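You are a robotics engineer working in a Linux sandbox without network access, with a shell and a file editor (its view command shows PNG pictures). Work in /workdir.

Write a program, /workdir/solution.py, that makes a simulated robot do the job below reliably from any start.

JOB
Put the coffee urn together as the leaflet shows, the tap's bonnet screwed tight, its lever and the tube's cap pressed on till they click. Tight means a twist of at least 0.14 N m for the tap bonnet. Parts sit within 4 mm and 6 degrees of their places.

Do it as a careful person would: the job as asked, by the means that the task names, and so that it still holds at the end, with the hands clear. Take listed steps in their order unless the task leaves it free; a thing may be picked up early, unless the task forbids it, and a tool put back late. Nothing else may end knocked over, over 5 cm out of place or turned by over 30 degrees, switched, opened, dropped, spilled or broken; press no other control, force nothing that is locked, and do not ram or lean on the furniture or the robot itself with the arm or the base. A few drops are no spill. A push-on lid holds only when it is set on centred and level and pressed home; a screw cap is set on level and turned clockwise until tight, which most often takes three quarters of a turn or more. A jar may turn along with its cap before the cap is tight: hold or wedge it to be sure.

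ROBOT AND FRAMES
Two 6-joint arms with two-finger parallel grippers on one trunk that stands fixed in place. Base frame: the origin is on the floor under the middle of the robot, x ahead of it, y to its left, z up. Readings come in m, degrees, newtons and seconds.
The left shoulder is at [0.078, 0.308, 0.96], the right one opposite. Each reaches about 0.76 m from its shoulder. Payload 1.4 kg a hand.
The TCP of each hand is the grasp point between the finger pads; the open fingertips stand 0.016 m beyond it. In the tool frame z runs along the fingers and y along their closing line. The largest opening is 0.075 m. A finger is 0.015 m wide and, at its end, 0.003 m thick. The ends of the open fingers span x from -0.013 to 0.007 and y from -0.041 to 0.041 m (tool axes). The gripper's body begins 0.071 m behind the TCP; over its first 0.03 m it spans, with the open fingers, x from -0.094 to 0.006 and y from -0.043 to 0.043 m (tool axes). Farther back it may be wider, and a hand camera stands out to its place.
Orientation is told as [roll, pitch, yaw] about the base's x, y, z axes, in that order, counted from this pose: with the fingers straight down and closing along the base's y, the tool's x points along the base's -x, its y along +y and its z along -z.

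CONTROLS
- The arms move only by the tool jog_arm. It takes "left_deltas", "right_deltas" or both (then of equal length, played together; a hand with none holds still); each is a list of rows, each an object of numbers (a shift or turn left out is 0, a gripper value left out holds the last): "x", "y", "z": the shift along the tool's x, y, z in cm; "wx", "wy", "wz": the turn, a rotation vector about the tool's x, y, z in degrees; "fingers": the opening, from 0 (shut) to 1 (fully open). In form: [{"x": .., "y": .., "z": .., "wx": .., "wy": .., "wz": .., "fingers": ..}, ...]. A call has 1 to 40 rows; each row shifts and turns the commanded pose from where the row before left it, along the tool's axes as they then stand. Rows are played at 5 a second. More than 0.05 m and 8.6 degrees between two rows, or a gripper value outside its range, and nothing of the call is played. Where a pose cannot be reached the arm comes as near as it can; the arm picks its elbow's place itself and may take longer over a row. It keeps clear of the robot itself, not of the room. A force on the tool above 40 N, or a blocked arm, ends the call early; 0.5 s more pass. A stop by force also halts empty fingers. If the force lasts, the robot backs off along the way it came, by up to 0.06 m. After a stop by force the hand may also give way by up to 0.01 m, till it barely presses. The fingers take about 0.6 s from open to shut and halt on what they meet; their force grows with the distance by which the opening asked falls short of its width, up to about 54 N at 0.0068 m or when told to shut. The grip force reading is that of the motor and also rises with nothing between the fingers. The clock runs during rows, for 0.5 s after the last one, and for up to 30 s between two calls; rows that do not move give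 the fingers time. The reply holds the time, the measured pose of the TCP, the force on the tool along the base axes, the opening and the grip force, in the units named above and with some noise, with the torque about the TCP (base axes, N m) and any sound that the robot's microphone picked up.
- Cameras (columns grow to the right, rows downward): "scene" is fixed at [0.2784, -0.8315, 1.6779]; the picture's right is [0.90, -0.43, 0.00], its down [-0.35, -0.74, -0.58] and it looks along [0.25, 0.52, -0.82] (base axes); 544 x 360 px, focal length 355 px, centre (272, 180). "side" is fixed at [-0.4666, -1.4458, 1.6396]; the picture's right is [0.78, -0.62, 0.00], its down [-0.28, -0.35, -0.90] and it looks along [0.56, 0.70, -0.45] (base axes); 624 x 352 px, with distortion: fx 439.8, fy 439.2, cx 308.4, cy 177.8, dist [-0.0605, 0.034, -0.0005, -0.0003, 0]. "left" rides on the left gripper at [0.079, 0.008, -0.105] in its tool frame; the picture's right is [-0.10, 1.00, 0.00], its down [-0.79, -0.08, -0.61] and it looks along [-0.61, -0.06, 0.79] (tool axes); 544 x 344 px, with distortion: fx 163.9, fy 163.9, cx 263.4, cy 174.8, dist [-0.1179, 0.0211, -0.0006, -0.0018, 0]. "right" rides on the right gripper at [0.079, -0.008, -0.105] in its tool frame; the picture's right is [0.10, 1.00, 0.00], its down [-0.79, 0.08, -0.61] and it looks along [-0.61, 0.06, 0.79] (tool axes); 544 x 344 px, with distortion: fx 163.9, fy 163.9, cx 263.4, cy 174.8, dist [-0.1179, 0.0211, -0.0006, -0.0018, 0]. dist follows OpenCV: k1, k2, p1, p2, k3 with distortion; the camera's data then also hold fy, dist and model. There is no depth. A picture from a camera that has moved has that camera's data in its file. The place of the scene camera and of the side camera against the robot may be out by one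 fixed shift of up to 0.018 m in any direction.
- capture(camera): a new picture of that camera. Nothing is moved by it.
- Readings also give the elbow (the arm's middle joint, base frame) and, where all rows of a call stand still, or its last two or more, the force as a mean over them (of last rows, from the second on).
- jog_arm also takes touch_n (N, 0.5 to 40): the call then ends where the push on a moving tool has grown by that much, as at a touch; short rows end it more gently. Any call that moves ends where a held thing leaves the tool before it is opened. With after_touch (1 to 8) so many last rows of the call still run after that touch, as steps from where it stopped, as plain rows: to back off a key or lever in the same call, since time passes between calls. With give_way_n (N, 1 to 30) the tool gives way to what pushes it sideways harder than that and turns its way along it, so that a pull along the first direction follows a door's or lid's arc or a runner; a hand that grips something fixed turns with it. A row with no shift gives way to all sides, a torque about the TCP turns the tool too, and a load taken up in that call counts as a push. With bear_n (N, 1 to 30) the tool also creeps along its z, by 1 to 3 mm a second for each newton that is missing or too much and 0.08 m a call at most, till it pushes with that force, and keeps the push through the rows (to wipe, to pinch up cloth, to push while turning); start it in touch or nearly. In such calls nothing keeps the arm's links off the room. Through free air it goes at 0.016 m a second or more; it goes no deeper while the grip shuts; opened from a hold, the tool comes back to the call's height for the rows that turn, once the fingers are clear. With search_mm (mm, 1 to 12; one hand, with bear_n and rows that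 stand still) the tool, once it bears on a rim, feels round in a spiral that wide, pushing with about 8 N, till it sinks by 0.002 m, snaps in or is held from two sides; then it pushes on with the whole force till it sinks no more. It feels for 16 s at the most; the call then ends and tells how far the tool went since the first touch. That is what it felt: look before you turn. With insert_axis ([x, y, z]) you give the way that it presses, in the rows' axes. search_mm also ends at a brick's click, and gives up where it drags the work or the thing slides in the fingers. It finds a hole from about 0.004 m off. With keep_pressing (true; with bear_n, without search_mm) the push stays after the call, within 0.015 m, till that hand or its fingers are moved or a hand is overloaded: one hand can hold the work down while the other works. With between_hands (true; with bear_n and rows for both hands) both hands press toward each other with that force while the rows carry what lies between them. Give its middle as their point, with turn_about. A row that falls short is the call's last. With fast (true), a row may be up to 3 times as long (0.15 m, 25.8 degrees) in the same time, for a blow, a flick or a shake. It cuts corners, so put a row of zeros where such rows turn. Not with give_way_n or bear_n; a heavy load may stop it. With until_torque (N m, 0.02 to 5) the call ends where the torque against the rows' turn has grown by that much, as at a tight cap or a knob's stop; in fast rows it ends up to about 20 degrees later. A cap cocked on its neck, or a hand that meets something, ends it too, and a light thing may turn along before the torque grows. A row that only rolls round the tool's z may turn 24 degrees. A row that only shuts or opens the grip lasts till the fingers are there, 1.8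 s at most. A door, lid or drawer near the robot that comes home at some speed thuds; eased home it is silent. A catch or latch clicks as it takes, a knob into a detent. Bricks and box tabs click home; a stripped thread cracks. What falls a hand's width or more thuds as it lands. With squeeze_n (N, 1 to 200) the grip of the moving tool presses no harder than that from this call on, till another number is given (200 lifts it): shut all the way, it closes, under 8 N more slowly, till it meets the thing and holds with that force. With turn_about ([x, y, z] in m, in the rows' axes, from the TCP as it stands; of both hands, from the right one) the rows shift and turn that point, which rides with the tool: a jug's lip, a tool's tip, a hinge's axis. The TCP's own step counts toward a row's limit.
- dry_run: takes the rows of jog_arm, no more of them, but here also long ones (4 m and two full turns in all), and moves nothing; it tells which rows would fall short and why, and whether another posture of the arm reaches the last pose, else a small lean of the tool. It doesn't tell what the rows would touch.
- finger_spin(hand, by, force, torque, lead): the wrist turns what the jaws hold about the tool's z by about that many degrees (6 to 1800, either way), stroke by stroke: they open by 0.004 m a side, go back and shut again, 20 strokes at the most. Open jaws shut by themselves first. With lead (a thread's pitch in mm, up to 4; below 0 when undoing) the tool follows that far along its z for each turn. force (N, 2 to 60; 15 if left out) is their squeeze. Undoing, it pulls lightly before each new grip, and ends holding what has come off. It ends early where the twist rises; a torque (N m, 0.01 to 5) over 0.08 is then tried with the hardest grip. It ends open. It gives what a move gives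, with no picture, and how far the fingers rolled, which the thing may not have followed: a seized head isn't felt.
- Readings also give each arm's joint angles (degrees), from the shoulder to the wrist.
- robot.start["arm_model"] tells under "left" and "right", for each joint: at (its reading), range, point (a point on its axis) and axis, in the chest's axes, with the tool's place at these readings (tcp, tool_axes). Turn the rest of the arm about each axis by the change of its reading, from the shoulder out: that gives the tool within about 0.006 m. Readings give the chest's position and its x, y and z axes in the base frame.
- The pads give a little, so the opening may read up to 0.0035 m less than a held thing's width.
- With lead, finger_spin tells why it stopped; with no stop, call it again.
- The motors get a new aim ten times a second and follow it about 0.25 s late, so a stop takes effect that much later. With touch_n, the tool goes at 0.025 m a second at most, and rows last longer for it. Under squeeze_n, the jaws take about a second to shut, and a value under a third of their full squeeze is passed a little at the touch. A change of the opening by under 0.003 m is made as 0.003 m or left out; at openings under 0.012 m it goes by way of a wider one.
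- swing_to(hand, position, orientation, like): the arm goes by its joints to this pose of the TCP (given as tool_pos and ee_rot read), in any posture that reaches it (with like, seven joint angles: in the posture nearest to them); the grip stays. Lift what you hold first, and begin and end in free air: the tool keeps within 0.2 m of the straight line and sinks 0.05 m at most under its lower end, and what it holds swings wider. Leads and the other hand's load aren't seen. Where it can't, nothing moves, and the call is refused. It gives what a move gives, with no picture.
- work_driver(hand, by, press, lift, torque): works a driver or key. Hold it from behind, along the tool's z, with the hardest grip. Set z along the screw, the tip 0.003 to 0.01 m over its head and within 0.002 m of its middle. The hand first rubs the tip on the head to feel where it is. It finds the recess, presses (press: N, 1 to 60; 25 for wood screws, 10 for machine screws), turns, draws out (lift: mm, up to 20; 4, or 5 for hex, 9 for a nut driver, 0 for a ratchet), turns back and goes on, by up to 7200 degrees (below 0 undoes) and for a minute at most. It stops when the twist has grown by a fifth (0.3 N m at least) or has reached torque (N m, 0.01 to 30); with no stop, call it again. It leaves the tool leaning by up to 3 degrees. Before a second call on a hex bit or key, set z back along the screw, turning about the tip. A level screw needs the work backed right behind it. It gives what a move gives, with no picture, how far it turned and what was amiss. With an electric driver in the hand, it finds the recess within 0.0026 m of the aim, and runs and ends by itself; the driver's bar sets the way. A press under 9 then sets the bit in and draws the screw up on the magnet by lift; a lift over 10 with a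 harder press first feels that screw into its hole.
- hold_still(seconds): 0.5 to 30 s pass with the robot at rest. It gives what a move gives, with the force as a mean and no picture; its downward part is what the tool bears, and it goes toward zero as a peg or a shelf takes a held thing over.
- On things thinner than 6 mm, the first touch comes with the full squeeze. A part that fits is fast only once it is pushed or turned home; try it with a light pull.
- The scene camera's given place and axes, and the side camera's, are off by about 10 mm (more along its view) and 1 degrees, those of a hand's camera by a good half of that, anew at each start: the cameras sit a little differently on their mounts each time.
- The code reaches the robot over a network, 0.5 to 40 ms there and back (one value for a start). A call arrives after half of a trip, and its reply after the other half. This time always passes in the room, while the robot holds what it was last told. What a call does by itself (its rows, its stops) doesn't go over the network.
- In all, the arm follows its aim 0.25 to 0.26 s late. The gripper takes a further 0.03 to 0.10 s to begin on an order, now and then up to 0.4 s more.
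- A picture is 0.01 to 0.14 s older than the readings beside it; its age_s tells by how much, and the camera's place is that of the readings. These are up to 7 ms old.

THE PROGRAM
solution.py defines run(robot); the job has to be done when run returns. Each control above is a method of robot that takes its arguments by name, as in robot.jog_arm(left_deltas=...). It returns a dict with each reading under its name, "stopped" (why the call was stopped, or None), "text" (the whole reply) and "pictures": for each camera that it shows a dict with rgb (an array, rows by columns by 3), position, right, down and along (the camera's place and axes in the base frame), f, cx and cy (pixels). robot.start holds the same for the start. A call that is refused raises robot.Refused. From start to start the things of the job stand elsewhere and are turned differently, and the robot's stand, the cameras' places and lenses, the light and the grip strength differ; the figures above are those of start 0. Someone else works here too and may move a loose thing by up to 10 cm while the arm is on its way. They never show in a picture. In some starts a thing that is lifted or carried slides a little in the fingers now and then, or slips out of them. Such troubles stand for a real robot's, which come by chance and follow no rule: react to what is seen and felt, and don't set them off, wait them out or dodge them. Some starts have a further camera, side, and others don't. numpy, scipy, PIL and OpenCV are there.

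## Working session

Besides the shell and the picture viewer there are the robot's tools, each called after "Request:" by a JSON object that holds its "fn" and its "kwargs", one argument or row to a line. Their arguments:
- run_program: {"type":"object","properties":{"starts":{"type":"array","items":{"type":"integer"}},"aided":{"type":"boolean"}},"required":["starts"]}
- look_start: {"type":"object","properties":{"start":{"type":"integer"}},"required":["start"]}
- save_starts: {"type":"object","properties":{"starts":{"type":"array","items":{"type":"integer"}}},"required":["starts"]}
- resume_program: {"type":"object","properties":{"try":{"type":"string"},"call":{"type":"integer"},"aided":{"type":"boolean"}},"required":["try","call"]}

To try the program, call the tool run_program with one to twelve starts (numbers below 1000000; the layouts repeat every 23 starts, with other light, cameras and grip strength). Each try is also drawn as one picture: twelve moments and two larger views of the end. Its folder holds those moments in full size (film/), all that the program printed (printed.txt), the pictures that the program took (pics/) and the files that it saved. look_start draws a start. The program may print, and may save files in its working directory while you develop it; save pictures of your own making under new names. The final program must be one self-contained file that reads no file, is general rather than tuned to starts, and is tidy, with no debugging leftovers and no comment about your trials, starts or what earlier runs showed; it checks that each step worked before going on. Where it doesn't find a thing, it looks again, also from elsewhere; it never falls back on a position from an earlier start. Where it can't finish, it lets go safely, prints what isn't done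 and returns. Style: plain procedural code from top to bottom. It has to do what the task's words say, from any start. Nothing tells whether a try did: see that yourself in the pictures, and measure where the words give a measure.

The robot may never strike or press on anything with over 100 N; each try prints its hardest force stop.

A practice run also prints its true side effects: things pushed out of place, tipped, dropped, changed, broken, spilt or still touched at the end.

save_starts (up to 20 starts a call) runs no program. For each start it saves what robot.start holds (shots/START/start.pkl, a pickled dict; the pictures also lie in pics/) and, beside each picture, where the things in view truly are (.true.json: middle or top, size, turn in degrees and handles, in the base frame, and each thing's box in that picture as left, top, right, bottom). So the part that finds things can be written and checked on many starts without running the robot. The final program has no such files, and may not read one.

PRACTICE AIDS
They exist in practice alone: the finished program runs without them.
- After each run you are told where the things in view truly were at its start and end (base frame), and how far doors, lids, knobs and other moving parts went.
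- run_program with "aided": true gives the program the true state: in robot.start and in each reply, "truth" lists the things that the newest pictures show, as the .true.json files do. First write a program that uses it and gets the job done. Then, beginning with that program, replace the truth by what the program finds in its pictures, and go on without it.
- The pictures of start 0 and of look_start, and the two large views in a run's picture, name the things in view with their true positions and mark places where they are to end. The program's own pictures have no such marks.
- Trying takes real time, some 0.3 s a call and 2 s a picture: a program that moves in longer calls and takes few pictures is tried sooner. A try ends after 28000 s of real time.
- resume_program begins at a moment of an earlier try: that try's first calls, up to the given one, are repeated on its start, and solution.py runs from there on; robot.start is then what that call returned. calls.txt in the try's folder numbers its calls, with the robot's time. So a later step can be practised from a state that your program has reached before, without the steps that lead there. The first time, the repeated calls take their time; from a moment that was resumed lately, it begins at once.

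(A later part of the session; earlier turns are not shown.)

View /workdir/pics/m0.png

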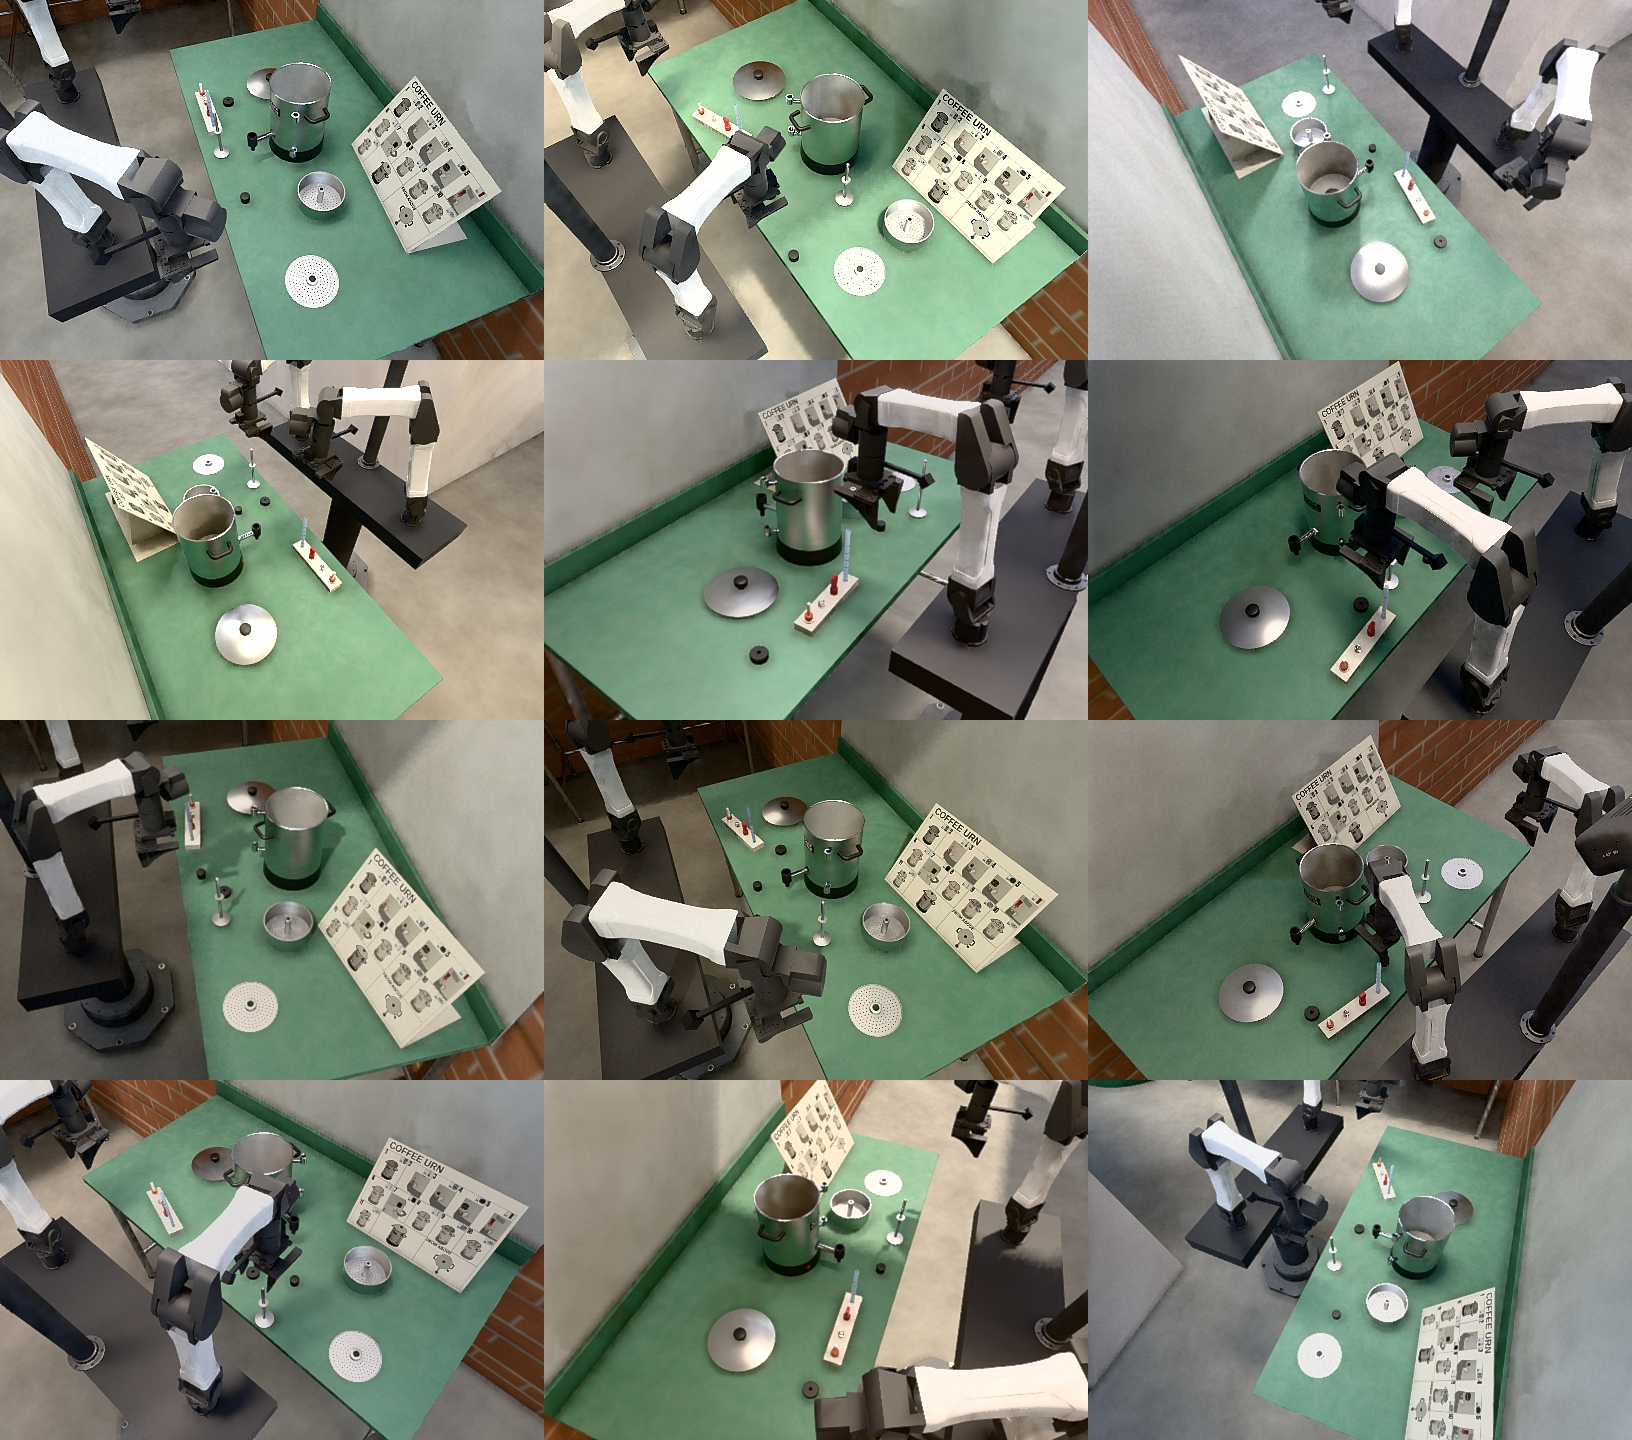

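View /workdir/pics/m1.png

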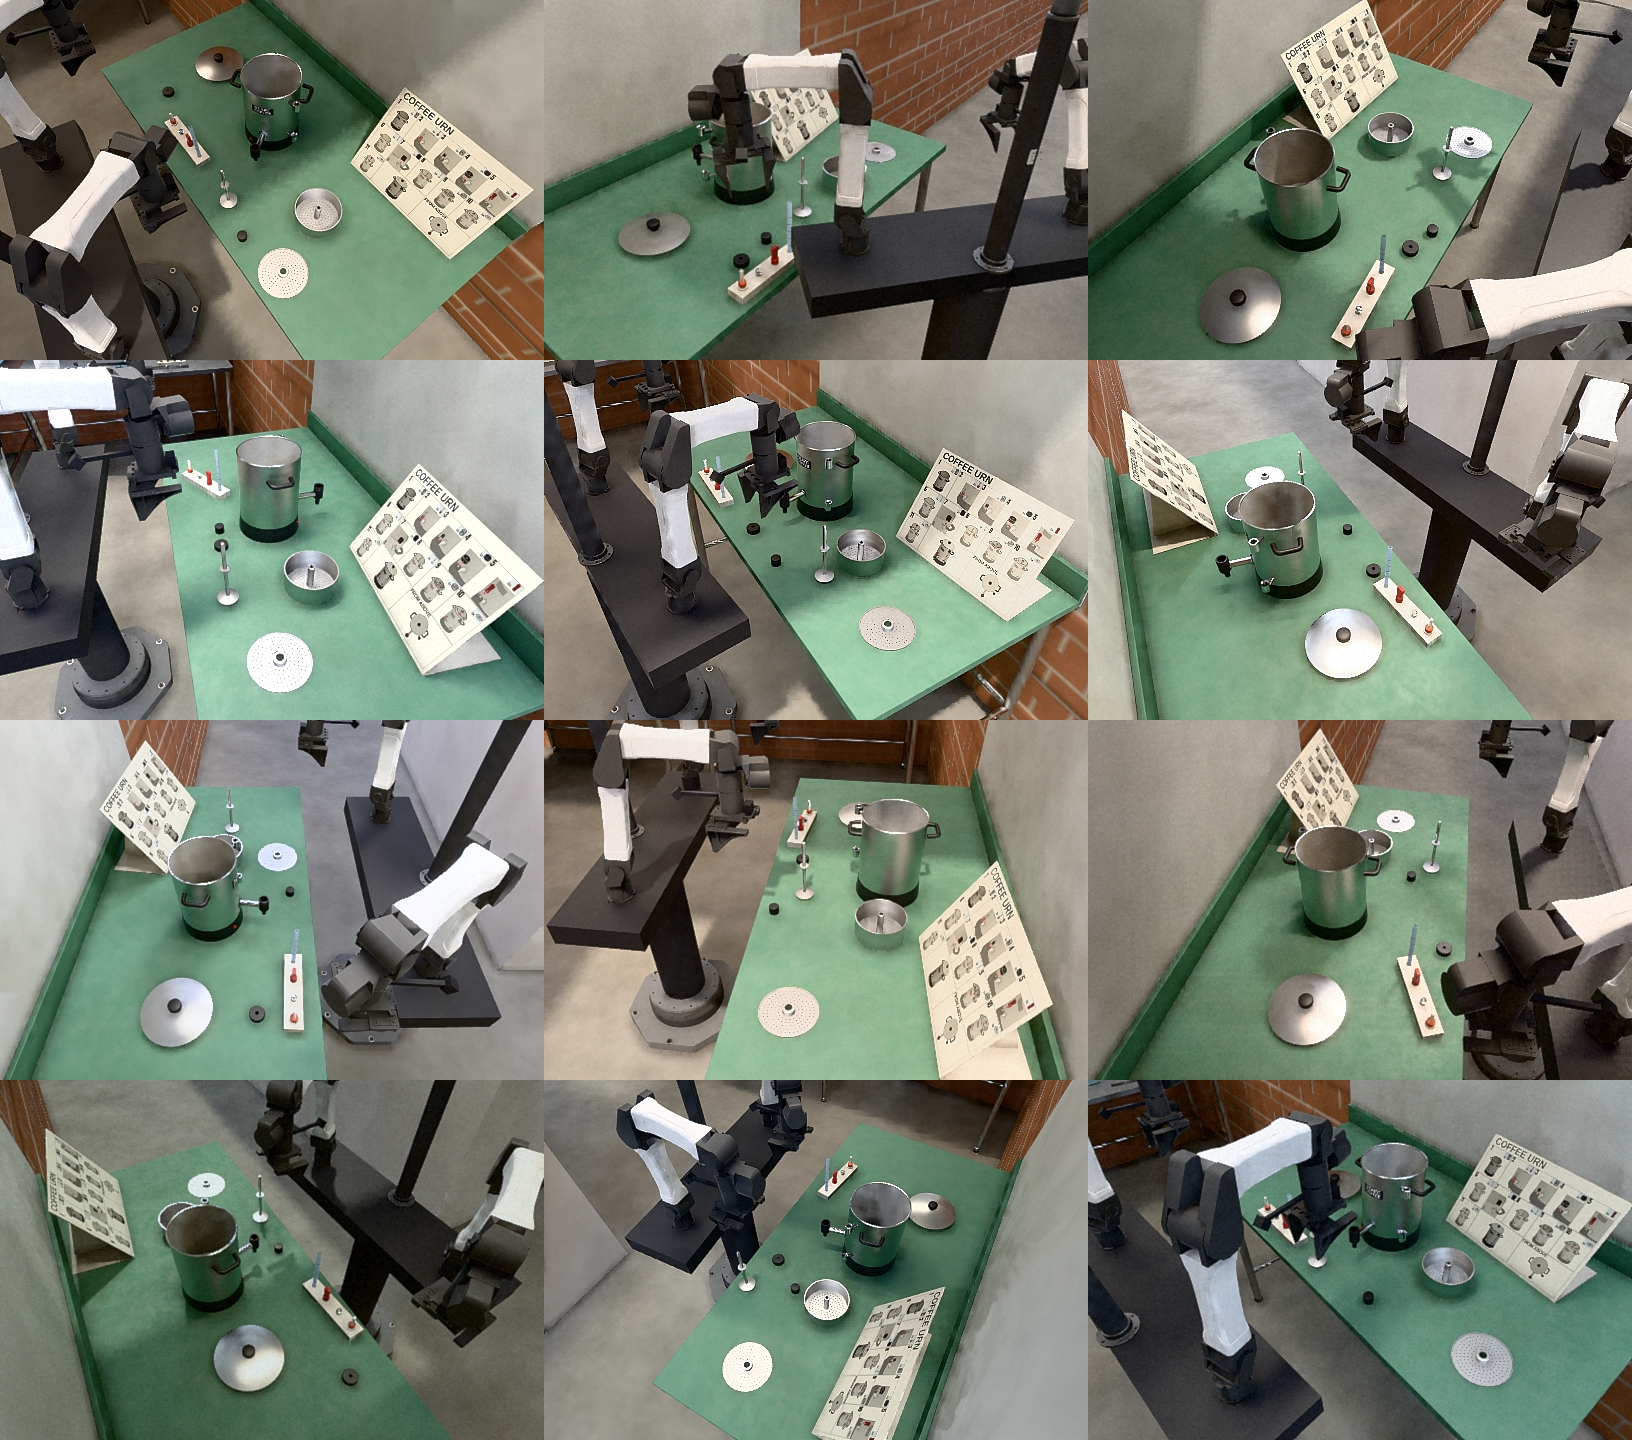

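View /workdir/pics/leaf.png

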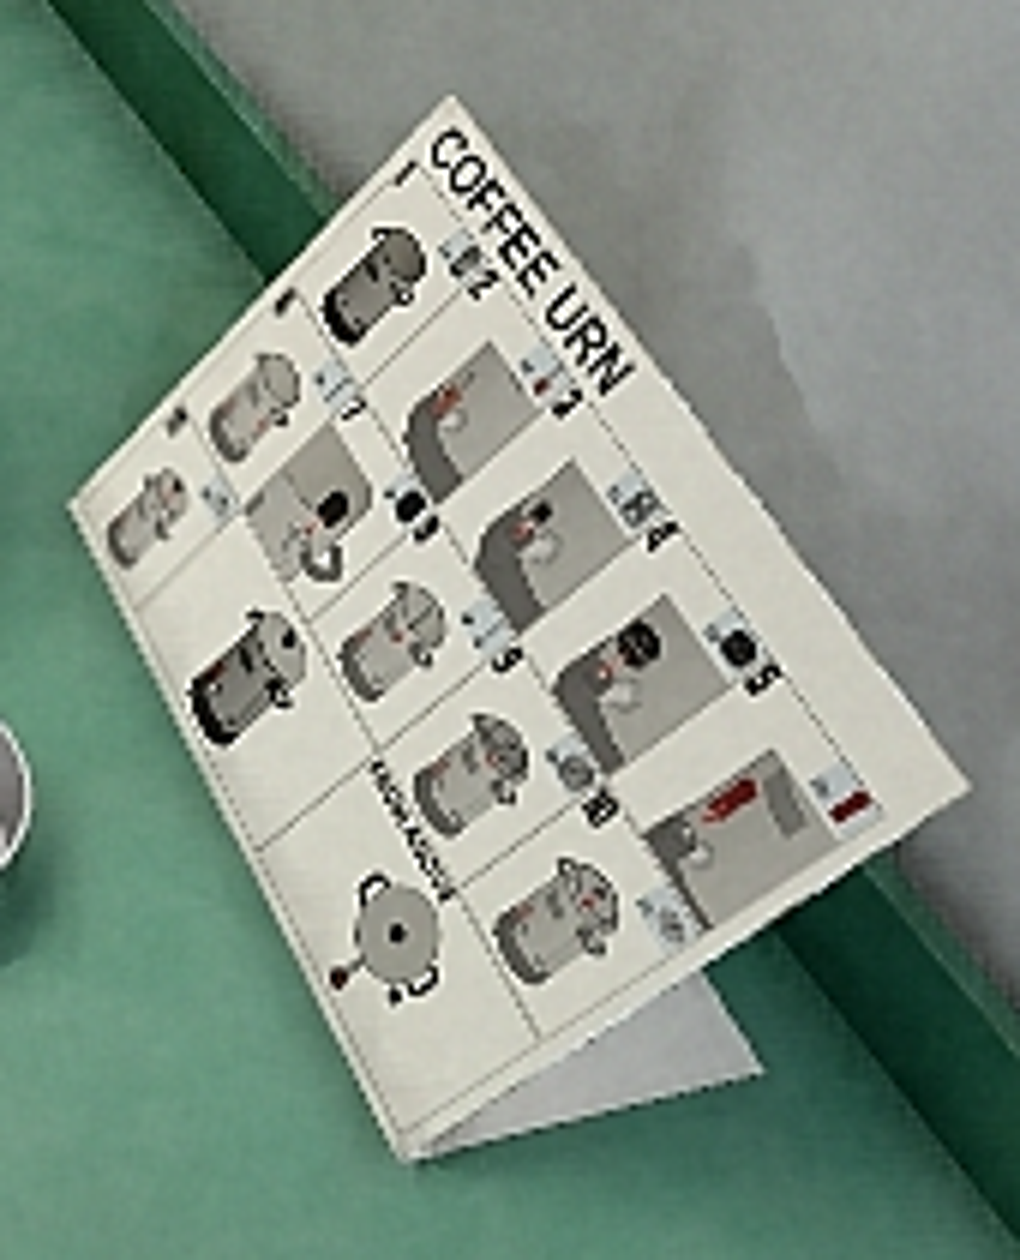

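Request:
{"fn": "look_start", "kwargs": {
  "start": 15
}}

```text
time: 0.0
left_tool_pos: [0.2891, 0.4158, 1.0068]
left_ee_rot: [0.4, 0.2, 0.1]
left_ft_force: [-0.1, -0.1, 0.5]
left_torque: [0.02, 0.04, -0.01]
left_gripper_width: 0.075
left_gripper_force: 0.1
left_joint angles: [-22.7, 5.6, 0.0, 92.7, 81.7, 90.4, -22.7]
left_elbow: [0.1019, 0.3181, 1.2229]
right_tool_pos: [0.3187, -0.2326, 1.0084]
right_ee_rot: [0.2, 0.0, 0.1]
right_ft_force: [0.2, -0.4, -0.9]
right_torque: [0.01, 0.0, 0.0]
right_gripper_width: 0.075
right_gripper_force: 0.0
right_joint angles: [12.5, 8.6, 0.0, 88.9, 82.5, 89.8, 12.3]
right_elbow: [0.1178, -0.2873, 1.2211]
chest position: [0.0001, 0.0002, 0.9598]
chest axes: [[1.0, -0.0001, 0.0], [0.0001, 1.0, 0.0], [0.0, 0.0, 1.0]]
pictures: runs/003_start15/pics/000_scene.png, runs/003_start15/pics/000_right.png, runs/003_start15/pics/000_left.png, runs/003_start15/pics/000_side.png
```

```bash
cd /workdir; cat > tab.py <<'E'
import json,glob,pickle,numpy as np
def truth(s):
    T={}
    for f in glob.glob(f'shots/{s}/pics/*.true.json'):
        for t in json.load(open(f))['things']: T[t['name']]=t
    return T
if __name__=='__main__':
  for s in range(23):
    T=truth(s)
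    u=T['coffee urn']
    print(s,'urn',u['centre'][:2],u['yaw'],' '.join('%s(%.2f,%.2f)'%(n.split()[-1][:4],*T[n]['centre'][:2]) for n in ['tap parts board','tap bonnet','tube cap','pump stem','coffee basket','spreader plate','urn lid']))
  print([ (s,'side' in pickle.load(open(f'shots/{s}/start.pkl','rb'))['pictures']) for s in range(40)])
  print([ (pickle.load(open(f'shots/{s}/start.pkl','rb'))['pictures']['left']['f']) for s in range(40)])
  print([ (pickle.load(open(f'shots/{s}/start.pkl','rb'))['pictures']['left']['rgb'].shape) for s in range(40)])
E
python3 tab.py
```

```text
0 urn [0.675, -0.125] -89.0 boar(0.49,0.14) bonn(0.57,0.16) cap(0.46,-0.27) stem(0.46,-0.06) bask(0.67,-0.38) plat(0.52,-0.59) lid(0.76,0.18)
1 urn [0.681, 0.04] 173.0 boar(0.44,0.28) bonn(0.43,-0.03) cap(0.37,-0.24) stem(0.60,-0.17) bask(0.69,-0.36) plat(0.49,-0.39) lid(0.65,0.39)
2 urn [0.633, 0.112] -84.0 boar(0.42,0.26) bonn(0.45,0.44) cap(0.43,0.00) stem(0.41,-0.38) bask(0.61,-0.17) plat(0.56,-0.38) lid(0.68,0.41)
3 urn [0.634, -0.005] -96.0 boar(0.39,0.20) bonn(0.36,-0.16) cap(0.48,-0.17) stem(0.34,-0.27) bask(0.58,-0.28) plat(0.44,-0.52) lid(0.73,0.27)
4 urn [0.637, 0.149] 96.0 boar(0.40,0.31) bonn(0.42,0.54) cap(0.47,-0.05) stem(0.43,-0.19) bask(0.61,-0.10) plat(0.59,-0.33) lid(0.60,0.41)
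5 urn [0.665, 0.141] 178.0 boar(0.35,0.33) bonn(0.43,0.25) cap(0.38,0.00) stem(0.42,0.14) bask(0.60,-0.12) plat(0.53,-0.34) lid(0.62,0.47)
6 urn [0.701, -0.04] -166.0 boar(0.43,0.19) bonn(0.47,-0.13) cap(0.42,-0.04) stem(0.45,-0.23) bask(0.63,-0.33) plat(0.47,-0.53) lid(0.67,0.29)
7 urn [0.607, 0.006] -87.0 boar(0.43,0.35) bonn(0.53,0.20) cap(0.40,0.07) stem(0.52,-0.21) bask(0.70,-0.26) plat(0.56,-0.47) lid(0.63,0.41)
8 urn [0.627, 0.124] -177.0 boar(0.35,0.27) bonn(0.43,0.36) cap(0.40,0.09) stem(0.49,-0.18) bask(0.66,-0.18) plat(0.46,-0.36) lid(0.61,0.44)
9 urn [0.644, -0.012] -15.0 boar(0.42,0.29) bonn(0.43,-0.11) cap(0.49,-0.23) stem(0.34,-0.24) bask(0.65,-0.38) plat(0.41,-0.50) lid(0.71,0.32)
10 urn [0.662, -0.1] -94.0 boar(0.46,0.11) bonn(0.49,0.30) cap(0.41,-0.13) stem(0.39,-0.27) bask(0.57,-0.33) plat(0.50,-0.54) lid(0.72,0.23)
11 urn [0.664, -0.117] -91.0 boar(0.46,0.21) bonn(0.46,-0.08) cap(0.53,-0.45) stem(0.43,-0.27) bask(0.68,-0.36) plat(0.53,-0.60) lid(0.78,0.19)
12 urn [0.709, 0.136] -48.0 boar(0.46,0.26) bonn(0.48,0.50) cap(0.46,-0.15) stem(0.48,-0.02) bask(0.69,-0.20) plat(0.52,-0.30) lid(0.71,0.54)
13 urn [0.56, 0.549] 145.0 boar(0.13,0.50) bonn(0.18,0.56) cap(0.26,0.48) stem(0.37,0.36) bask(0.51,0.20) plat(0.68,0.03) lid(0.34,0.78)
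14 urn [0.745, 0.12] 10.0 boar(0.48,0.29) bonn(0.45,0.11) cap(0.42,0.03) stem(0.48,-0.18) bask(0.68,-0.23) plat(0.45,-0.35) lid(0.74,0.44)
15 urn [0.702, -0.042] 92.0 boar(0.49,0.23) bonn(0.49,-0.12) cap(0.50,-0.04) stem(0.47,-0.32) bask(0.69,-0.33) plat(0.55,-0.52) lid(0.75,0.23)
16 urn [0.63, -0.061] -88.0 boar(0.42,0.24) bonn(0.41,-0.04) cap(0.38,-0.21) stem(0.46,-0.34) bask(0.58,-0.34) plat(0.47,-0.58) lid(0.66,0.27)
17 urn [0.692, -0.068] 72.0 boar(0.47,0.24) bonn(0.46,0.09) cap(0.42,-0.10) stem(0.45,-0.32) bask(0.65,-0.33) plat(0.51,-0.51) lid(0.65,0.22)
18 urn [0.599, 0.055] -97.0 boar(0.40,0.31) bonn(0.50,0.38) cap(0.39,-0.04) stem(0.60,-0.38) bask(0.62,-0.21) plat(0.43,-0.22) lid(0.71,0.36)
19 urn [0.765, 0.002] -176.0 boar(0.46,0.26) bonn(0.49,0.07) cap(0.44,-0.19) stem(0.52,-0.10) bask(0.75,-0.24) plat(0.54,-0.53) lid(0.68,0.38)
20 urn [0.686, -0.051] -2.0 boar(0.43,0.22) bonn(0.37,0.07) cap(0.48,-0.20) stem(0.41,-0.27) bask(0.62,-0.30) plat(0.56,-0.52) lid(0.69,0.30)
21 urn [0.583, -0.102] -83.0 boar(0.37,0.17) bonn(0.46,0.36) cap(0.37,-0.11) stem(0.34,-0.27) bask(0.60,-0.37) plat(0.43,-0.54) lid(0.65,0.17)
22 urn [0.608, -0.077] -82.0 boar(0.41,0.21) bonn(0.37,-0.24) cap(0.48,-0.32) stem(0.32,-0.37) bask(0.60,-0.33) plat(0.47,-0.60) lid(0.80,0.22)
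[(0, True), (1, True), (2, True), (3, True), (4, True), (5, True), (6, True), (7, True), (8, True), (9, True), (10, True), (11, True), (12, True), (13, True), (14, True), (15, True), (16, True), (17, True), (18, True), (19, True), (20, True), (21, True), (22, True), (23, True), (24, True), (25, True), (26, True), (27, True), (28, True), (29, True), (30, True), (31, True), (32, True), (33, True), (34, True), (35, True), (36, True), (37, True), (38, True), (39, True)]
[163.9, 163.9, 163.9, 163.9, 163.9, 163.9, 163.9, 163.9, 163.9, 163.9, 163.9, 163.9, 163.9, 163.9, 163.9, 163.9, 163.9, 163.9, 163.9, 163.9, 163.9, 163.9, 163.9, 163.9, 163.9, 163.9, 163.9, 163.9, 163.9, 163.9, 163.9, 163.9, 163.9, 163.9, 163.9, 163.9, 163.9, 163.9, 163.9, 163.9]
[(344, 544, 3), (344, 544, 3), (344, 544, 3), (344, 544, 3), (344, 544, 3), (344, 544, 3), (344, 544, 3), (344, 544, 3), (344, 544, 3), (344, 544, 3), (344, 544, 3), (344, 544, 3), (344, 544, 3), (344, 544, 3), (344, 544, 3), (344, 544, 3), (344, 544, 3), (344, 544, 3), (344, 544, 3), (344, 544, 3), (344, 544, 3), (344, 544, 3), (344, 544, 3), (344, 544, 3), (344, 544, 3), (344, 544, 3), (344, 544, 3), (344, 544, 3), (344, 544, 3), (344, 544, 3), (344, 544, 3), (344, 544, 3), (344, 544, 3), (344, 544, 3), (344, 544, 3), (344, 544, 3), (344, 544, 3), (344, 544, 3), (344, 544, 3), (344, 544, 3)]
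```

```bash
cd /workdir; python3 -c "
from PIL import Image
ims=[Image.open(f'runs/003_start15/pics/000_{c}.png') for c in ['scene','side','left','right']]
W=Image.new('RGB',(624*2*3//2,360*2*3//2))
for i,im in enumerate(ims): W.paste(im.resize((im.width*3//2,im.height*3//2),Image.BICUBIC),((i%2)*936,(i//2)*540))
W.save('pics/a.png')
"; ls runs runs/003_start15
```

```text
runs:
003_start15

runs/003_start15:
pics
```

View /workdir/pics/a.png

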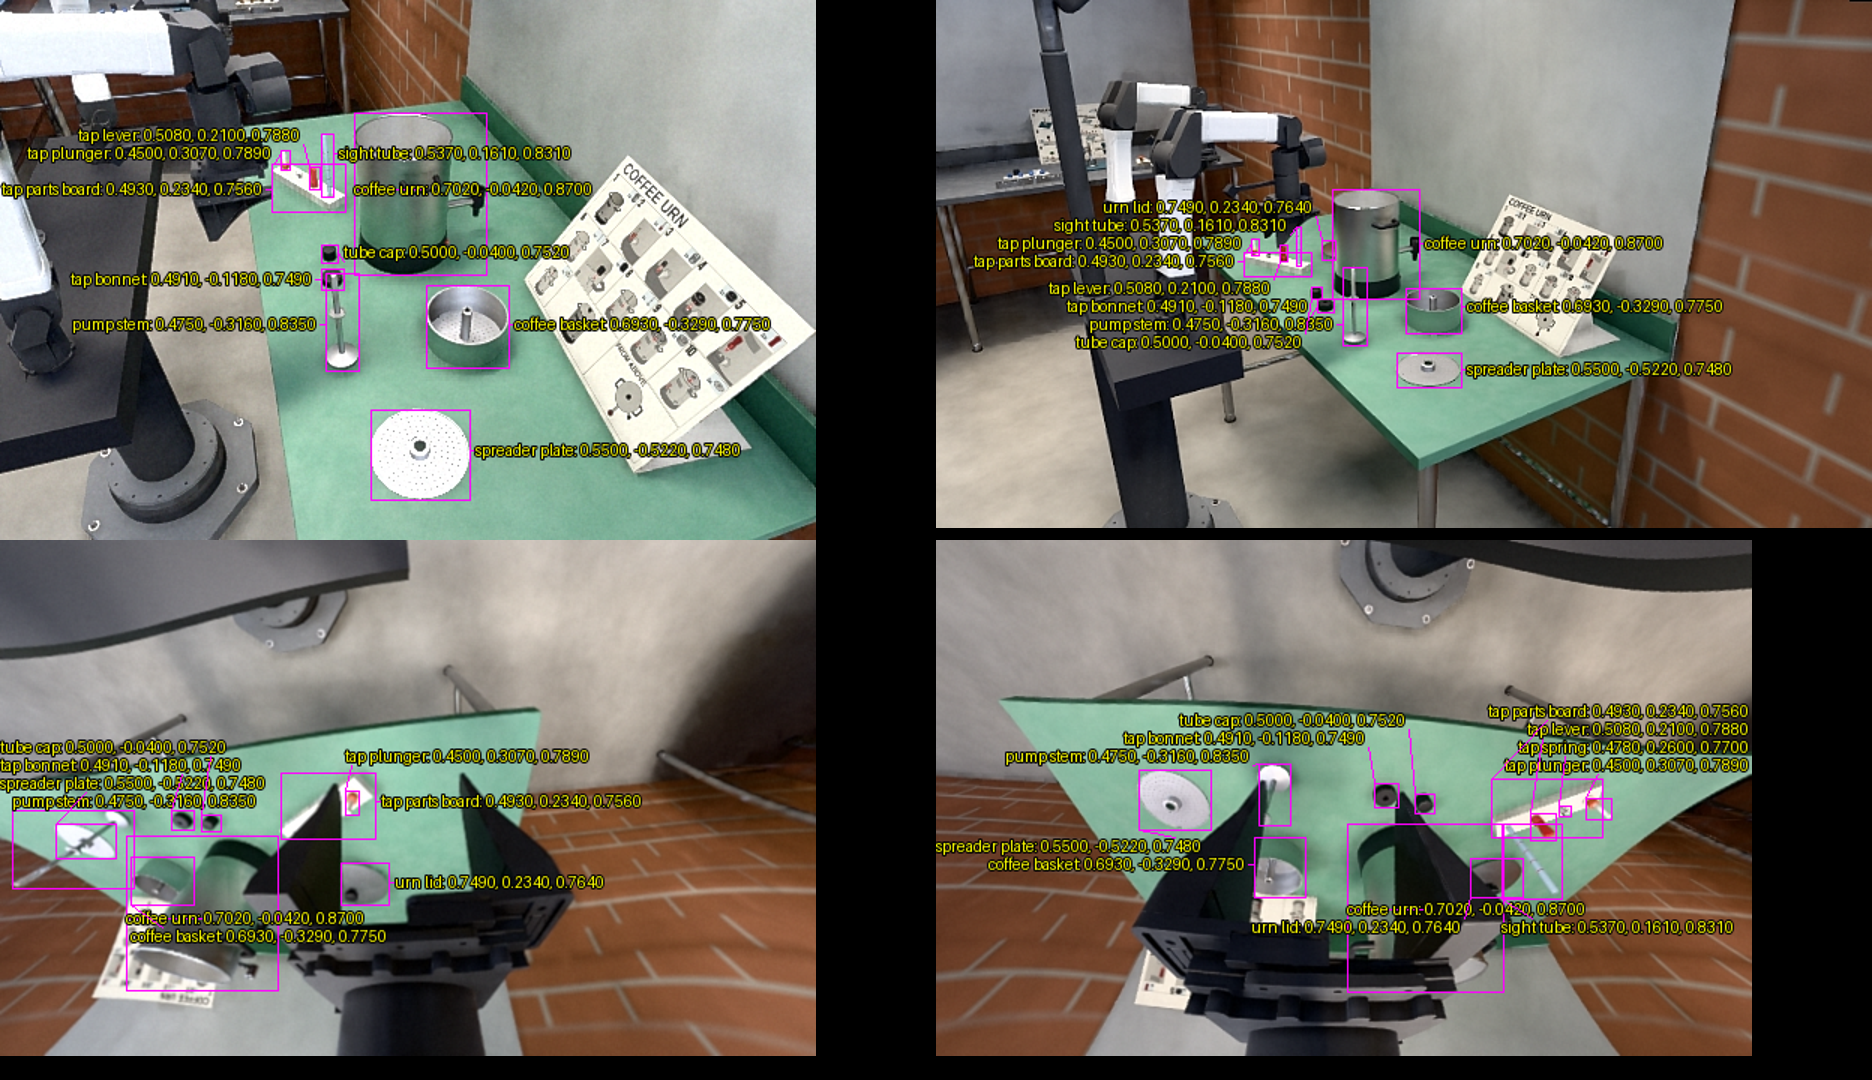

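```bash
cd /workdir; cat > k0.py <<'E'
import pickle,numpy as np
from scipy.spatial.transform import Rotation as Rot
np.set_printoptions(precision=4,suppress=True,linewidth=160)
for s in [0,1,13,5,22]:
    d=pickle.load(open(f'shots/{s}/start.pkl','rb'))
    for side in ['left','right']:
        m=d['arm_model'][side]
        at=np.array(m['at']);P=np.array(m['point']);A=np.array(m['axis']);tcp=np.array(m['tcp']);Rt=np.array(m['tool_axes']).T
        q0=np.array([0,0,0,90,90,90,0.])
        for j in range(7):
            if j==2: continue
            a=A[j]/np.linalg.norm(A[j]);R=Rot.from_rotvec(a*np.radians(q0[j]-at[j])).as_matrix()
            for k in range(j+1,7):
                P[k]=P[j]+R@(P[k]-P[j]);A[k]=R@A[k]
            tcp=P[j]+R@(tcp-P[j]);Rt=R@Rt
        print(s,side);print(np.c_[P,A][[0,1,3,4,5,6]].round(4).tolist());print(tcp,Rt.round(4).tolist())
        p=d['pictures'][side]; e=d[side+'_ee_rot']
        R=Rot.from_euler('xyz',e,degrees=True).as_matrix()@np.diag([-1,1,-1])
        print('cam',R.T@(p['position']-np.array(d[side+'_tool_pos'])),R.T@p['right'],R.T@p['down'],R.T@p['along'], np.array(d[side+'_tool_pos'])-np.array(d['chest position'])-np.array(m['tcp']))
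E
python3 k0.py
```

```text
0 left
[[0.06, 0.3, -0.0409, 0.0, 0.0, -1.0], [0.0799, 0.3, 0.0, -0.0, 0.9999, 0.0], [0.08, 0.3, 0.264, -0.0, 0.9999, 0.0], [0.325, 0.3, 0.324, -0.0, 0.9999, 0.0], [0.3645, 0.3, 0.2499, 0.9999, 0.0, -0.0], [0.325, 0.3, 0.2147, 0.0001, 0.0, 1.0]]
[0.281  0.3    0.0836] [[-1.0, -0.0002, -0.0001], [-0.0001, 1.0, -0.0], [-0.0, -0.0, -1.0]]
cam [ 0.0793  0.0067 -0.1035] [-0.0964  0.9954 -0.0015] [-0.7869 -0.0771 -0.6122] [-0.6095 -0.0579  0.7908] [-0.0002  0.0001  0.0001]
0 right
[[0.06, -0.3, -0.0409, 0.0, 0.0, 1.0], [0.08, -0.2999, 0.0, 0.0001, 1.0, 0.0], [0.08, -0.2999, 0.264, 0.0001, 1.0, -0.0], [0.325, -0.2999, 0.324, 0.0001, 1.0, -0.0], [0.3645, -0.3, 0.25, -1.0, 0.0001, 0.0], [0.325, -0.3, 0.2147, -0.0, 0.0, -1.0]]
[ 0.281  -0.3     0.0837] [[-1.0, 0.0001, -0.0], [0.0001, 1.0, 0.0], [0.0001, 0.0, -1.0]]
cam [ 0.0801 -0.0068 -0.1048] [ 0.0977  0.9951 -0.0022] [-0.7867  0.0759 -0.6127] [-0.6097  0.0617  0.7903] [0.0001 0.0001 0.0003]
1 left
[[0.06, 0.3, -0.0409, 0.0, 0.0, -1.0], [0.08, 0.2999, -0.0, -0.0, 1.0, 0.0], [0.0801, 0.3, 0.264, -0.0, 1.0, 0.0], [0.325, 0.3, 0.324, -0.0, 1.0, 0.0], [0.3645, 0.3, 0.25, 1.0, 0.0, -0.0001], [0.325, 0.3, 0.2147, 0.0001, -0.0001, 1.0]]
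[0.281  0.3    0.0837] [[-1.0, 0.0, -0.0001], [0.0, 1.0001, 0.0001], [0.0001, 0.0001, -1.0]]
cam [ 0.0792  0.0069 -0.103 ] [-0.0967  0.9953  0.0005] [-0.7866 -0.0762 -0.6128] [-0.6099 -0.0597  0.7902] [ 0.     -0.0002  0.0004]
1 right
[[0.06, -0.3, -0.0409, 0.0, 0.0, 1.0], [0.08, -0.2999, 0.0, 0.0, 1.0, 0.0], [0.08, -0.3, 0.264, 0.0, 1.0, -0.0], [0.325, -0.3, 0.324, 0.0, 1.0, -0.0], [0.3645, -0.3, 0.25, -1.0, 0.0, 0.0], [0.3251, -0.3, 0.2147, -0.0001, -0.0, -1.0]]
[ 0.281  -0.3001  0.0837] [[-1.0, -0.0, -0.0001], [-0.0, 1.0, -0.0], [-0.0, -0.0, -1.0]]
cam [ 0.08   -0.0066 -0.1052] [0.0974 0.9953 0.0005] [-0.7871  0.0775 -0.6119] [-0.609   0.0593  0.791 ] [-0.0002 -0.0002 -0.    ]
13 left
[[0.06, 0.3, -0.0409, 0.0, 0.0, -1.0], [0.08, 0.3, 0.0, -0.0, 1.0, 0.0], [0.0799, 0.3, 0.264, -0.0, 1.0, 0.0], [0.325, 0.3, 0.324, -0.0, 1.0, 0.0], [0.3645, 0.2999, 0.25, 1.0, 0.0, -0.0001], [0.325, 0.2999, 0.2147, 0.0001, 0.0, 1.0]]
[0.2809 0.3    0.0837] [[-1.0, -0.0001, -0.0001], [-0.0001, 1.0, -0.0], [0.0001, -0.0, -1.0]]
cam [ 0.0795  0.0065 -0.1035] [-0.0965  0.9954 -0.0018] [-0.7878 -0.0775 -0.6111] [-0.6084 -0.0576  0.7916] [ 0.0001  0.0001 -0.    ]
13 right
[[0.06, -0.3, -0.0409, 0.0, 0.0, 1.0], [0.08, -0.3, 0.0, -0.0001, 1.0, 0.0], [0.08, -0.3, 0.264, -0.0001, 1.0, -0.0], [0.325, -0.2999, 0.324, -0.0001, 1.0, -0.0], [0.3645, -0.2999, 0.2499, -1.0, -0.0001, 0.0001], [0.325, -0.3, 0.2147, -0.0001, 0.0001, -1.0]]
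[ 0.281  -0.2999  0.0837] [[-1.0, -0.0001, -0.0001], [-0.0001, 1.0, 0.0001], [0.0001, 0.0001, -1.0]]
cam [ 0.0799 -0.0069 -0.1049] [ 0.0984  0.9952 -0.002 ] [-0.7872  0.0765 -0.6119] [-0.6088  0.0616  0.7909] [-0.0001  0.0002  0.0001]
5 left
[[0.06, 0.3, -0.0409, 0.0, 0.0, -1.0], [0.08, 0.2999, 0.0, 0.0001, 1.0, 0.0], [0.08, 0.3, 0.264, 0.0001, 1.0, 0.0], [0.325, 0.3, 0.324, 0.0001, 1.0, -0.0], [0.3645, 0.3, 0.25, 1.0, -0.0001, 0.0001], [0.325, 0.3, 0.2147, -0.0, -0.0001, 1.0]]
[0.281  0.3    0.0837] [[-1.0, 0.0, 0.0], [0.0, 1.0, 0.0001], [-0.0, 0.0001, -1.0]]
cam [ 0.0796  0.007  -0.1035] [-0.0989  0.9951 -0.0006] [-0.787  -0.0785 -0.6118] [-0.6089 -0.0601  0.7909] [ 0.0003 -0.0001 -0.0001]
5 right
[[0.06, -0.3, -0.0409, 0.0, 0.0, 1.0], [0.0799, -0.3, 0.0, 0.0, 1.0, 0.0], [0.08, -0.3, 0.264, 0.0, 1.0, 0.0], [0.3251, -0.3, 0.324, 0.0, 1.0, 0.0], [0.3646, -0.3, 0.2499, -1.0, 0.0001, 0.0002], [0.325, -0.3, 0.2147, -0.0002, 0.0001, -1.0]]
[ 0.2811 -0.3     0.0837] [[-1.0, -0.0, -0.0002], [-0.0, 1.0, 0.0001], [0.0002, 0.0001, -1.0]]
cam [ 0.08   -0.0066 -0.1051] [ 0.0972  0.9953 -0.0017] [-0.7874  0.0759 -0.6118] [-0.6088  0.0609  0.7909] [ 0.0001 -0.0002  0.0001]
22 left
[[0.06, 0.3, -0.0409, 0.0, 0.0, -1.0], [0.08, 0.3, 0.0, 0.0001, 1.0, 0.0], [0.08, 0.3, 0.264, 0.0001, 1.0, 0.0], [0.325, 0.2999, 0.324, 0.0001, 1.0, 0.0], [0.3645, 0.3, 0.25, 1.0, -0.0001, 0.0002], [0.325, 0.2999, 0.2147, -0.0002, -0.0001, 1.0]]
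[0.281  0.3    0.0837] [[-1.0, -0.0, 0.0002], [-0.0, 1.0, 0.0001], [-0.0002, 0.0001, -1.0]]
cam [ 0.0793  0.007  -0.1032] [-0.0974  0.9952  0.0004] [-0.7886 -0.077  -0.61  ] [-0.607  -0.0597  0.7924] [ 0.0001 -0.0002  0.0002]
22 right
[[0.06, -0.3, -0.0409, 0.0, 0.0, 1.0], [0.08, -0.3, -0.0, 0.0, 1.0, 0.0], [0.08, -0.2999, 0.264, 0.0, 1.0, 0.0], [0.325, -0.3, 0.324, 0.0, 1.0, 0.0], [0.3645, -0.3, 0.2499, -1.0, 0.0, 0.0001], [0.325, -0.3, 0.2147, -0.0, 0.0001, -1.0]]
[ 0.281  -0.3     0.0836] [[-1.0, 0.0, -0.0], [-0.0001, 1.0, 0.0001], [0.0, 0.0001, -1.0]]
cam [ 0.0799 -0.0065 -0.105 ] [ 0.0977  0.9952 -0.0004] [-0.789   0.0772 -0.6096] [-0.6067  0.0598  0.7927] [-0.0001 -0.0002  0.0001]
```

```bash
cd /workdir; mkdir -p dev; cat > dev/kin.py <<'E'
import numpy as np
from scipy.spatial.transform import Rotation as Rot
SIGN={'left':1,'right':-1}
DOWN=np.diag([-1.,1.,-1.])
LO=np.array([-148,-88,2,-88,2,-118.]);HI=np.array([173,118,175,88,178,118.])
def rx(a):
    c,s=np.cos(np.radians(a)),np.sin(np.radians(a));return np.array([[1,0,0],[0,c,-s],[0,s,c]])
def ry(a):
    c,s=np.cos(np.radians(a)),np.sin(np.radians(a));return np.array([[c,0,s],[0,1,0],[-s,0,c]])
def rz(a):
    c,s=np.cos(np.radians(a)),np.sin(np.radians(a));return np.array([[c,-s,0],[s,c,0],[0,0,1]])
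TCP=np.array([0.044,0,0.1663])
def chain(hand,q):
    s=SIGN[hand];Y=rz(-s*q[0])
    p0=np.array([0.06,0.3*s,0.96])
    p1=p0+Y@[0.02,0,0]
    p2=p1+Y@ry(q[1])@[0,0,0.264]
    p3=p2+Y@ry(q[1]+q[2]-90)@[0.245,0,0.06]
    P=Y@ry(q[1]+q[2]+q[3]-180)
    p4=p3+P@[0,0,-0.074]
    R=P@rx(s*(q[4]-90))@rz(s*q[5])@DOWN
    return [p0,p1,p2,p3,p4,p4+R@TCP],R
def fk(hand,q):
    P,R=chain(hand,q);return P[-1],R
L2=np.hypot(0.245,0.06);A2=np.degrees(np.arctan2(0.06,0.245))
def ik(hand,p,R):
    s=SIGN[hand];W=p-R@TCP-[0.06,0.3*s,0.96]
    yaw=np.degrees(np.arctan2(W[1],W[0]))
    M=rz(-yaw)@R@DOWN
    b=np.degrees(np.arcsin(np.clip(-M[1,2],-1,1)))
    ph=np.degrees(np.arctan2(M[0,2],M[2,2]))
    c=np.degrees(np.arctan2(M[1,0],M[1,1]))
    r=np.hypot(W[0],W[1])-0.02+0.074*np.sin(np.radians(ph));h=W[2]+0.074*np.cos(np.radians(ph))
    d=np.hypot(r,h);k=(d*d-0.264**2-L2**2)/(2*0.264*L2)
    if abs(k)>1: return None
    e=np.arccos(k)
    q1=np.degrees(np.arctan2(r,h)-np.arctan2(L2*np.sin(e),0.264+L2*np.cos(e)))
    q2=np.degrees(e)+A2
    return np.array([-s*yaw,q1,q2,ph+180-q1-q2,90+s*b,s*c])
def margin(hand,p,R):
    q=ik(hand,p,R)
    if q is None: return -99
    return min((q-LO).min(),(HI-q).min(),q[2]-A2-10)
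def tool(yaw,pitch=0,roll=0):
    "yaw: heading in which the camera looks; pitch>0: fingers lean that way"
    return rz(yaw)@ry(-pitch)@rx(roll)@DOWN
def rpy(R): return Rot.from_matrix(R@DOWN).as_euler('xyz',degrees=True)
def from_rpy(e): return Rot.from_euler('xyz',e,degrees=True).as_matrix()@DOWN
if __name__=='__main__':
    import pickle
    for s in [0,1,13]:
        d=pickle.load(open(f'shots/{s}/start.pkl','rb'))
        for h in SIGN:
            q=np.array(d[h+'_joint angles'])[[0,1,3,4,5,6]]
            p,R=fk(h,q);print((p-d[h+'_tool_pos']).round(4),(rpy(R)-d[h+'_ee_rot']).round(2),(ik(h,p,R)-q).round(3))
    # reach table: for TCP height z and tilt, the max radius and the headings
    for z in [0.76,0.8,0.85,0.9,0.95,1.0,1.05,1.1,1.15,1.2]:
        out=[]
        for pitch in [-80,-60,-45,-30,-15,0,15,30,45,60,75,90]:
            best=(0,0)
            for yaw in range(0,181,10):
                for r in np.arange(0.8,0.2,-0.01):
                    if r<best[0]: break
                    if margin('left',np.array([0.06+r,0.3,z]),tool(yaw,pitch))>3:
                        if r>best[0]: best=(r,yaw)
                        break
            out.append('%d:%.2f@%3d'%(pitch,*best))
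        print(z,' '.join(out))
E
python3 dev/kin.py
cat > solution.py <<'E'
import time, os, sys
import numpy as np
def run(robot):
    print(os.getcwd(), os.listdir('.'), os.path.exists('/workdir/dev/kin.py'))
    print([m for m in dir(robot) if not m.startswith('_')])
    print({k:v for k,v in robot.start.items() if k not in('pictures','text','arm_model')})
    for i in range(3):
        t=time.time(); r=robot.jog_arm(left_deltas=[{}]); print(time.time()-t, r['text'], list(r['pictures']), list(r))
    t=time.time(); r=robot.capture(camera='left'); print(time.time()-t, r['text'], list(r['pictures']), list(r))
    t=time.time(); r=robot.hold_still(seconds=0.5); print(time.time()-t, r['text'], list(r['pictures']))
    t=time.time(); r=robot.jog_arm(left_deltas=[{'z':1}]*5); print(time.time()-t, r['text'], list(r['pictures']))
    t=time.time(); r=robot.jog_arm(left_deltas=[{'z':-1}]*5); print(time.time()-t, r['text'], list(r['pictures']))
    t=time.time(); r=robot.swing_to(hand='left',position=[0.35,0.35,1.05],orientation=[0,-30,0]); print(time.time()-t, r['text'], list(r['pictures']))
    t=time.time(); r=robot.dry_run(left_deltas=[{'z':50}]); print(time.time()-t, r['text'], list(r))
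    t=time.time(); r=robot.jog_arm(left_deltas=[{}]*3); print(time.time()-t, r['text'], list(r['pictures']))
E
```

```text
[ 0.0004 -0.0002  0.0003] [ 0.04 -0.09  0.  ] [-0. -0.  0. -0.  0. -0.]
[-0.0001 -0.0001 -0.0001] [ 0.01 -0.08 -0.1 ] [-0. -0.  0. -0.  0.  0.]
[-0.0001 -0.     -0.    ] [-0.02 -0.05  0.  ] [-0.  0.  0. -0.  0. -0.]
[0.     0.0001 0.    ] [-0.06  0.07  0.  ] [-0. -0. -0.  0.  0.  0.]
[-0.0001 -0.0001  0.0003] [0.05 0.05 0.  ] [ 0. -0.  0. -0.  0.  0.]
[ 0.0001 -0.0002  0.    ] [-0. -0. -0.] [ 0. -0.  0. -0.  0.  0.]
0.76 -80:0.56@110 -60:0.56@110 -45:0.61@120 -30:0.59@120 -15:0.57@120 0:0.54@110 15:0.55@  0 30:0.61@  0 45:0.67@  0 60:0.71@  0 75:0.74@  0 90:0.74@  0
0.8 -80:0.57@110 -60:0.57@110 -45:0.61@120 -30:0.59@120 -15:0.57@120 0:0.54@110 15:0.54@  0 30:0.61@  0 45:0.67@  0 60:0.71@  0 75:0.75@  0 90:0.75@  0
0.85 -80:0.58@110 -60:0.57@110 -45:0.60@120 -30:0.58@120 -15:0.56@120 0:0.52@100 15:0.53@  0 30:0.60@  0 45:0.66@  0 60:0.71@  0 75:0.75@  0 90:0.76@  0
0.9 -80:0.58@110 -60:0.57@110 -45:0.60@120 -30:0.57@120 -15:0.55@120 0:0.50@110 15:0.51@  0 30:0.58@  0 45:0.65@  0 60:0.70@  0 75:0.75@  0 90:0.77@  0
0.95 -80:0.58@110 -60:0.56@110 -45:0.58@120 -30:0.56@120 -15:0.52@120 0:0.46@110 15:0.49@  0 30:0.56@  0 45:0.63@  0 60:0.69@  0 75:0.74@  0 90:0.77@  0
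1.0 -80:0.57@110 -60:0.55@120 -45:0.57@120 -30:0.53@120 -15:0.47@120 0:0.39@120 15:0.46@  0 30:0.53@  0 45:0.61@  0 60:0.67@  0 75:0.73@  0 90:0.76@  0
1.05 -80:0.56@110 -60:0.55@120 -45:0.54@120 -30:0.48@120 -15:0.37@120 0:0.00@  0 15:0.39@  0 30:0.50@  0 45:0.58@  0 60:0.65@  0 75:0.71@  0 90:0.75@  0
1.1 -80:0.53@110 -60:0.55@120 -45:0.48@120 -30:0.36@130 -15:0.00@  0 0:0.00@  0 15:0.00@  0 30:0.45@  0 45:0.54@  0 60:0.62@  0 75:0.69@  0 90:0.73@  0
1.15 -80:0.39@120 -60:0.51@120 -45:0.38@130 -30:0.00@  0 -15:0.00@  0 0:0.00@  0 15:0.00@  0 30:0.32@  0 45:0.49@  0 60:0.58@  0 75:0.66@  0 90:0.71@  0
1.2 -80:0.39@120 -60:0.35@130 -45:0.00@  0 -30:0.00@  0 -15:0.00@  0 0:0.00@  0 15:0.00@  0 30:0.00@  0 45:0.42@  0 60:0.52@  0 75:0.62@  0 90:0.68@  0
```

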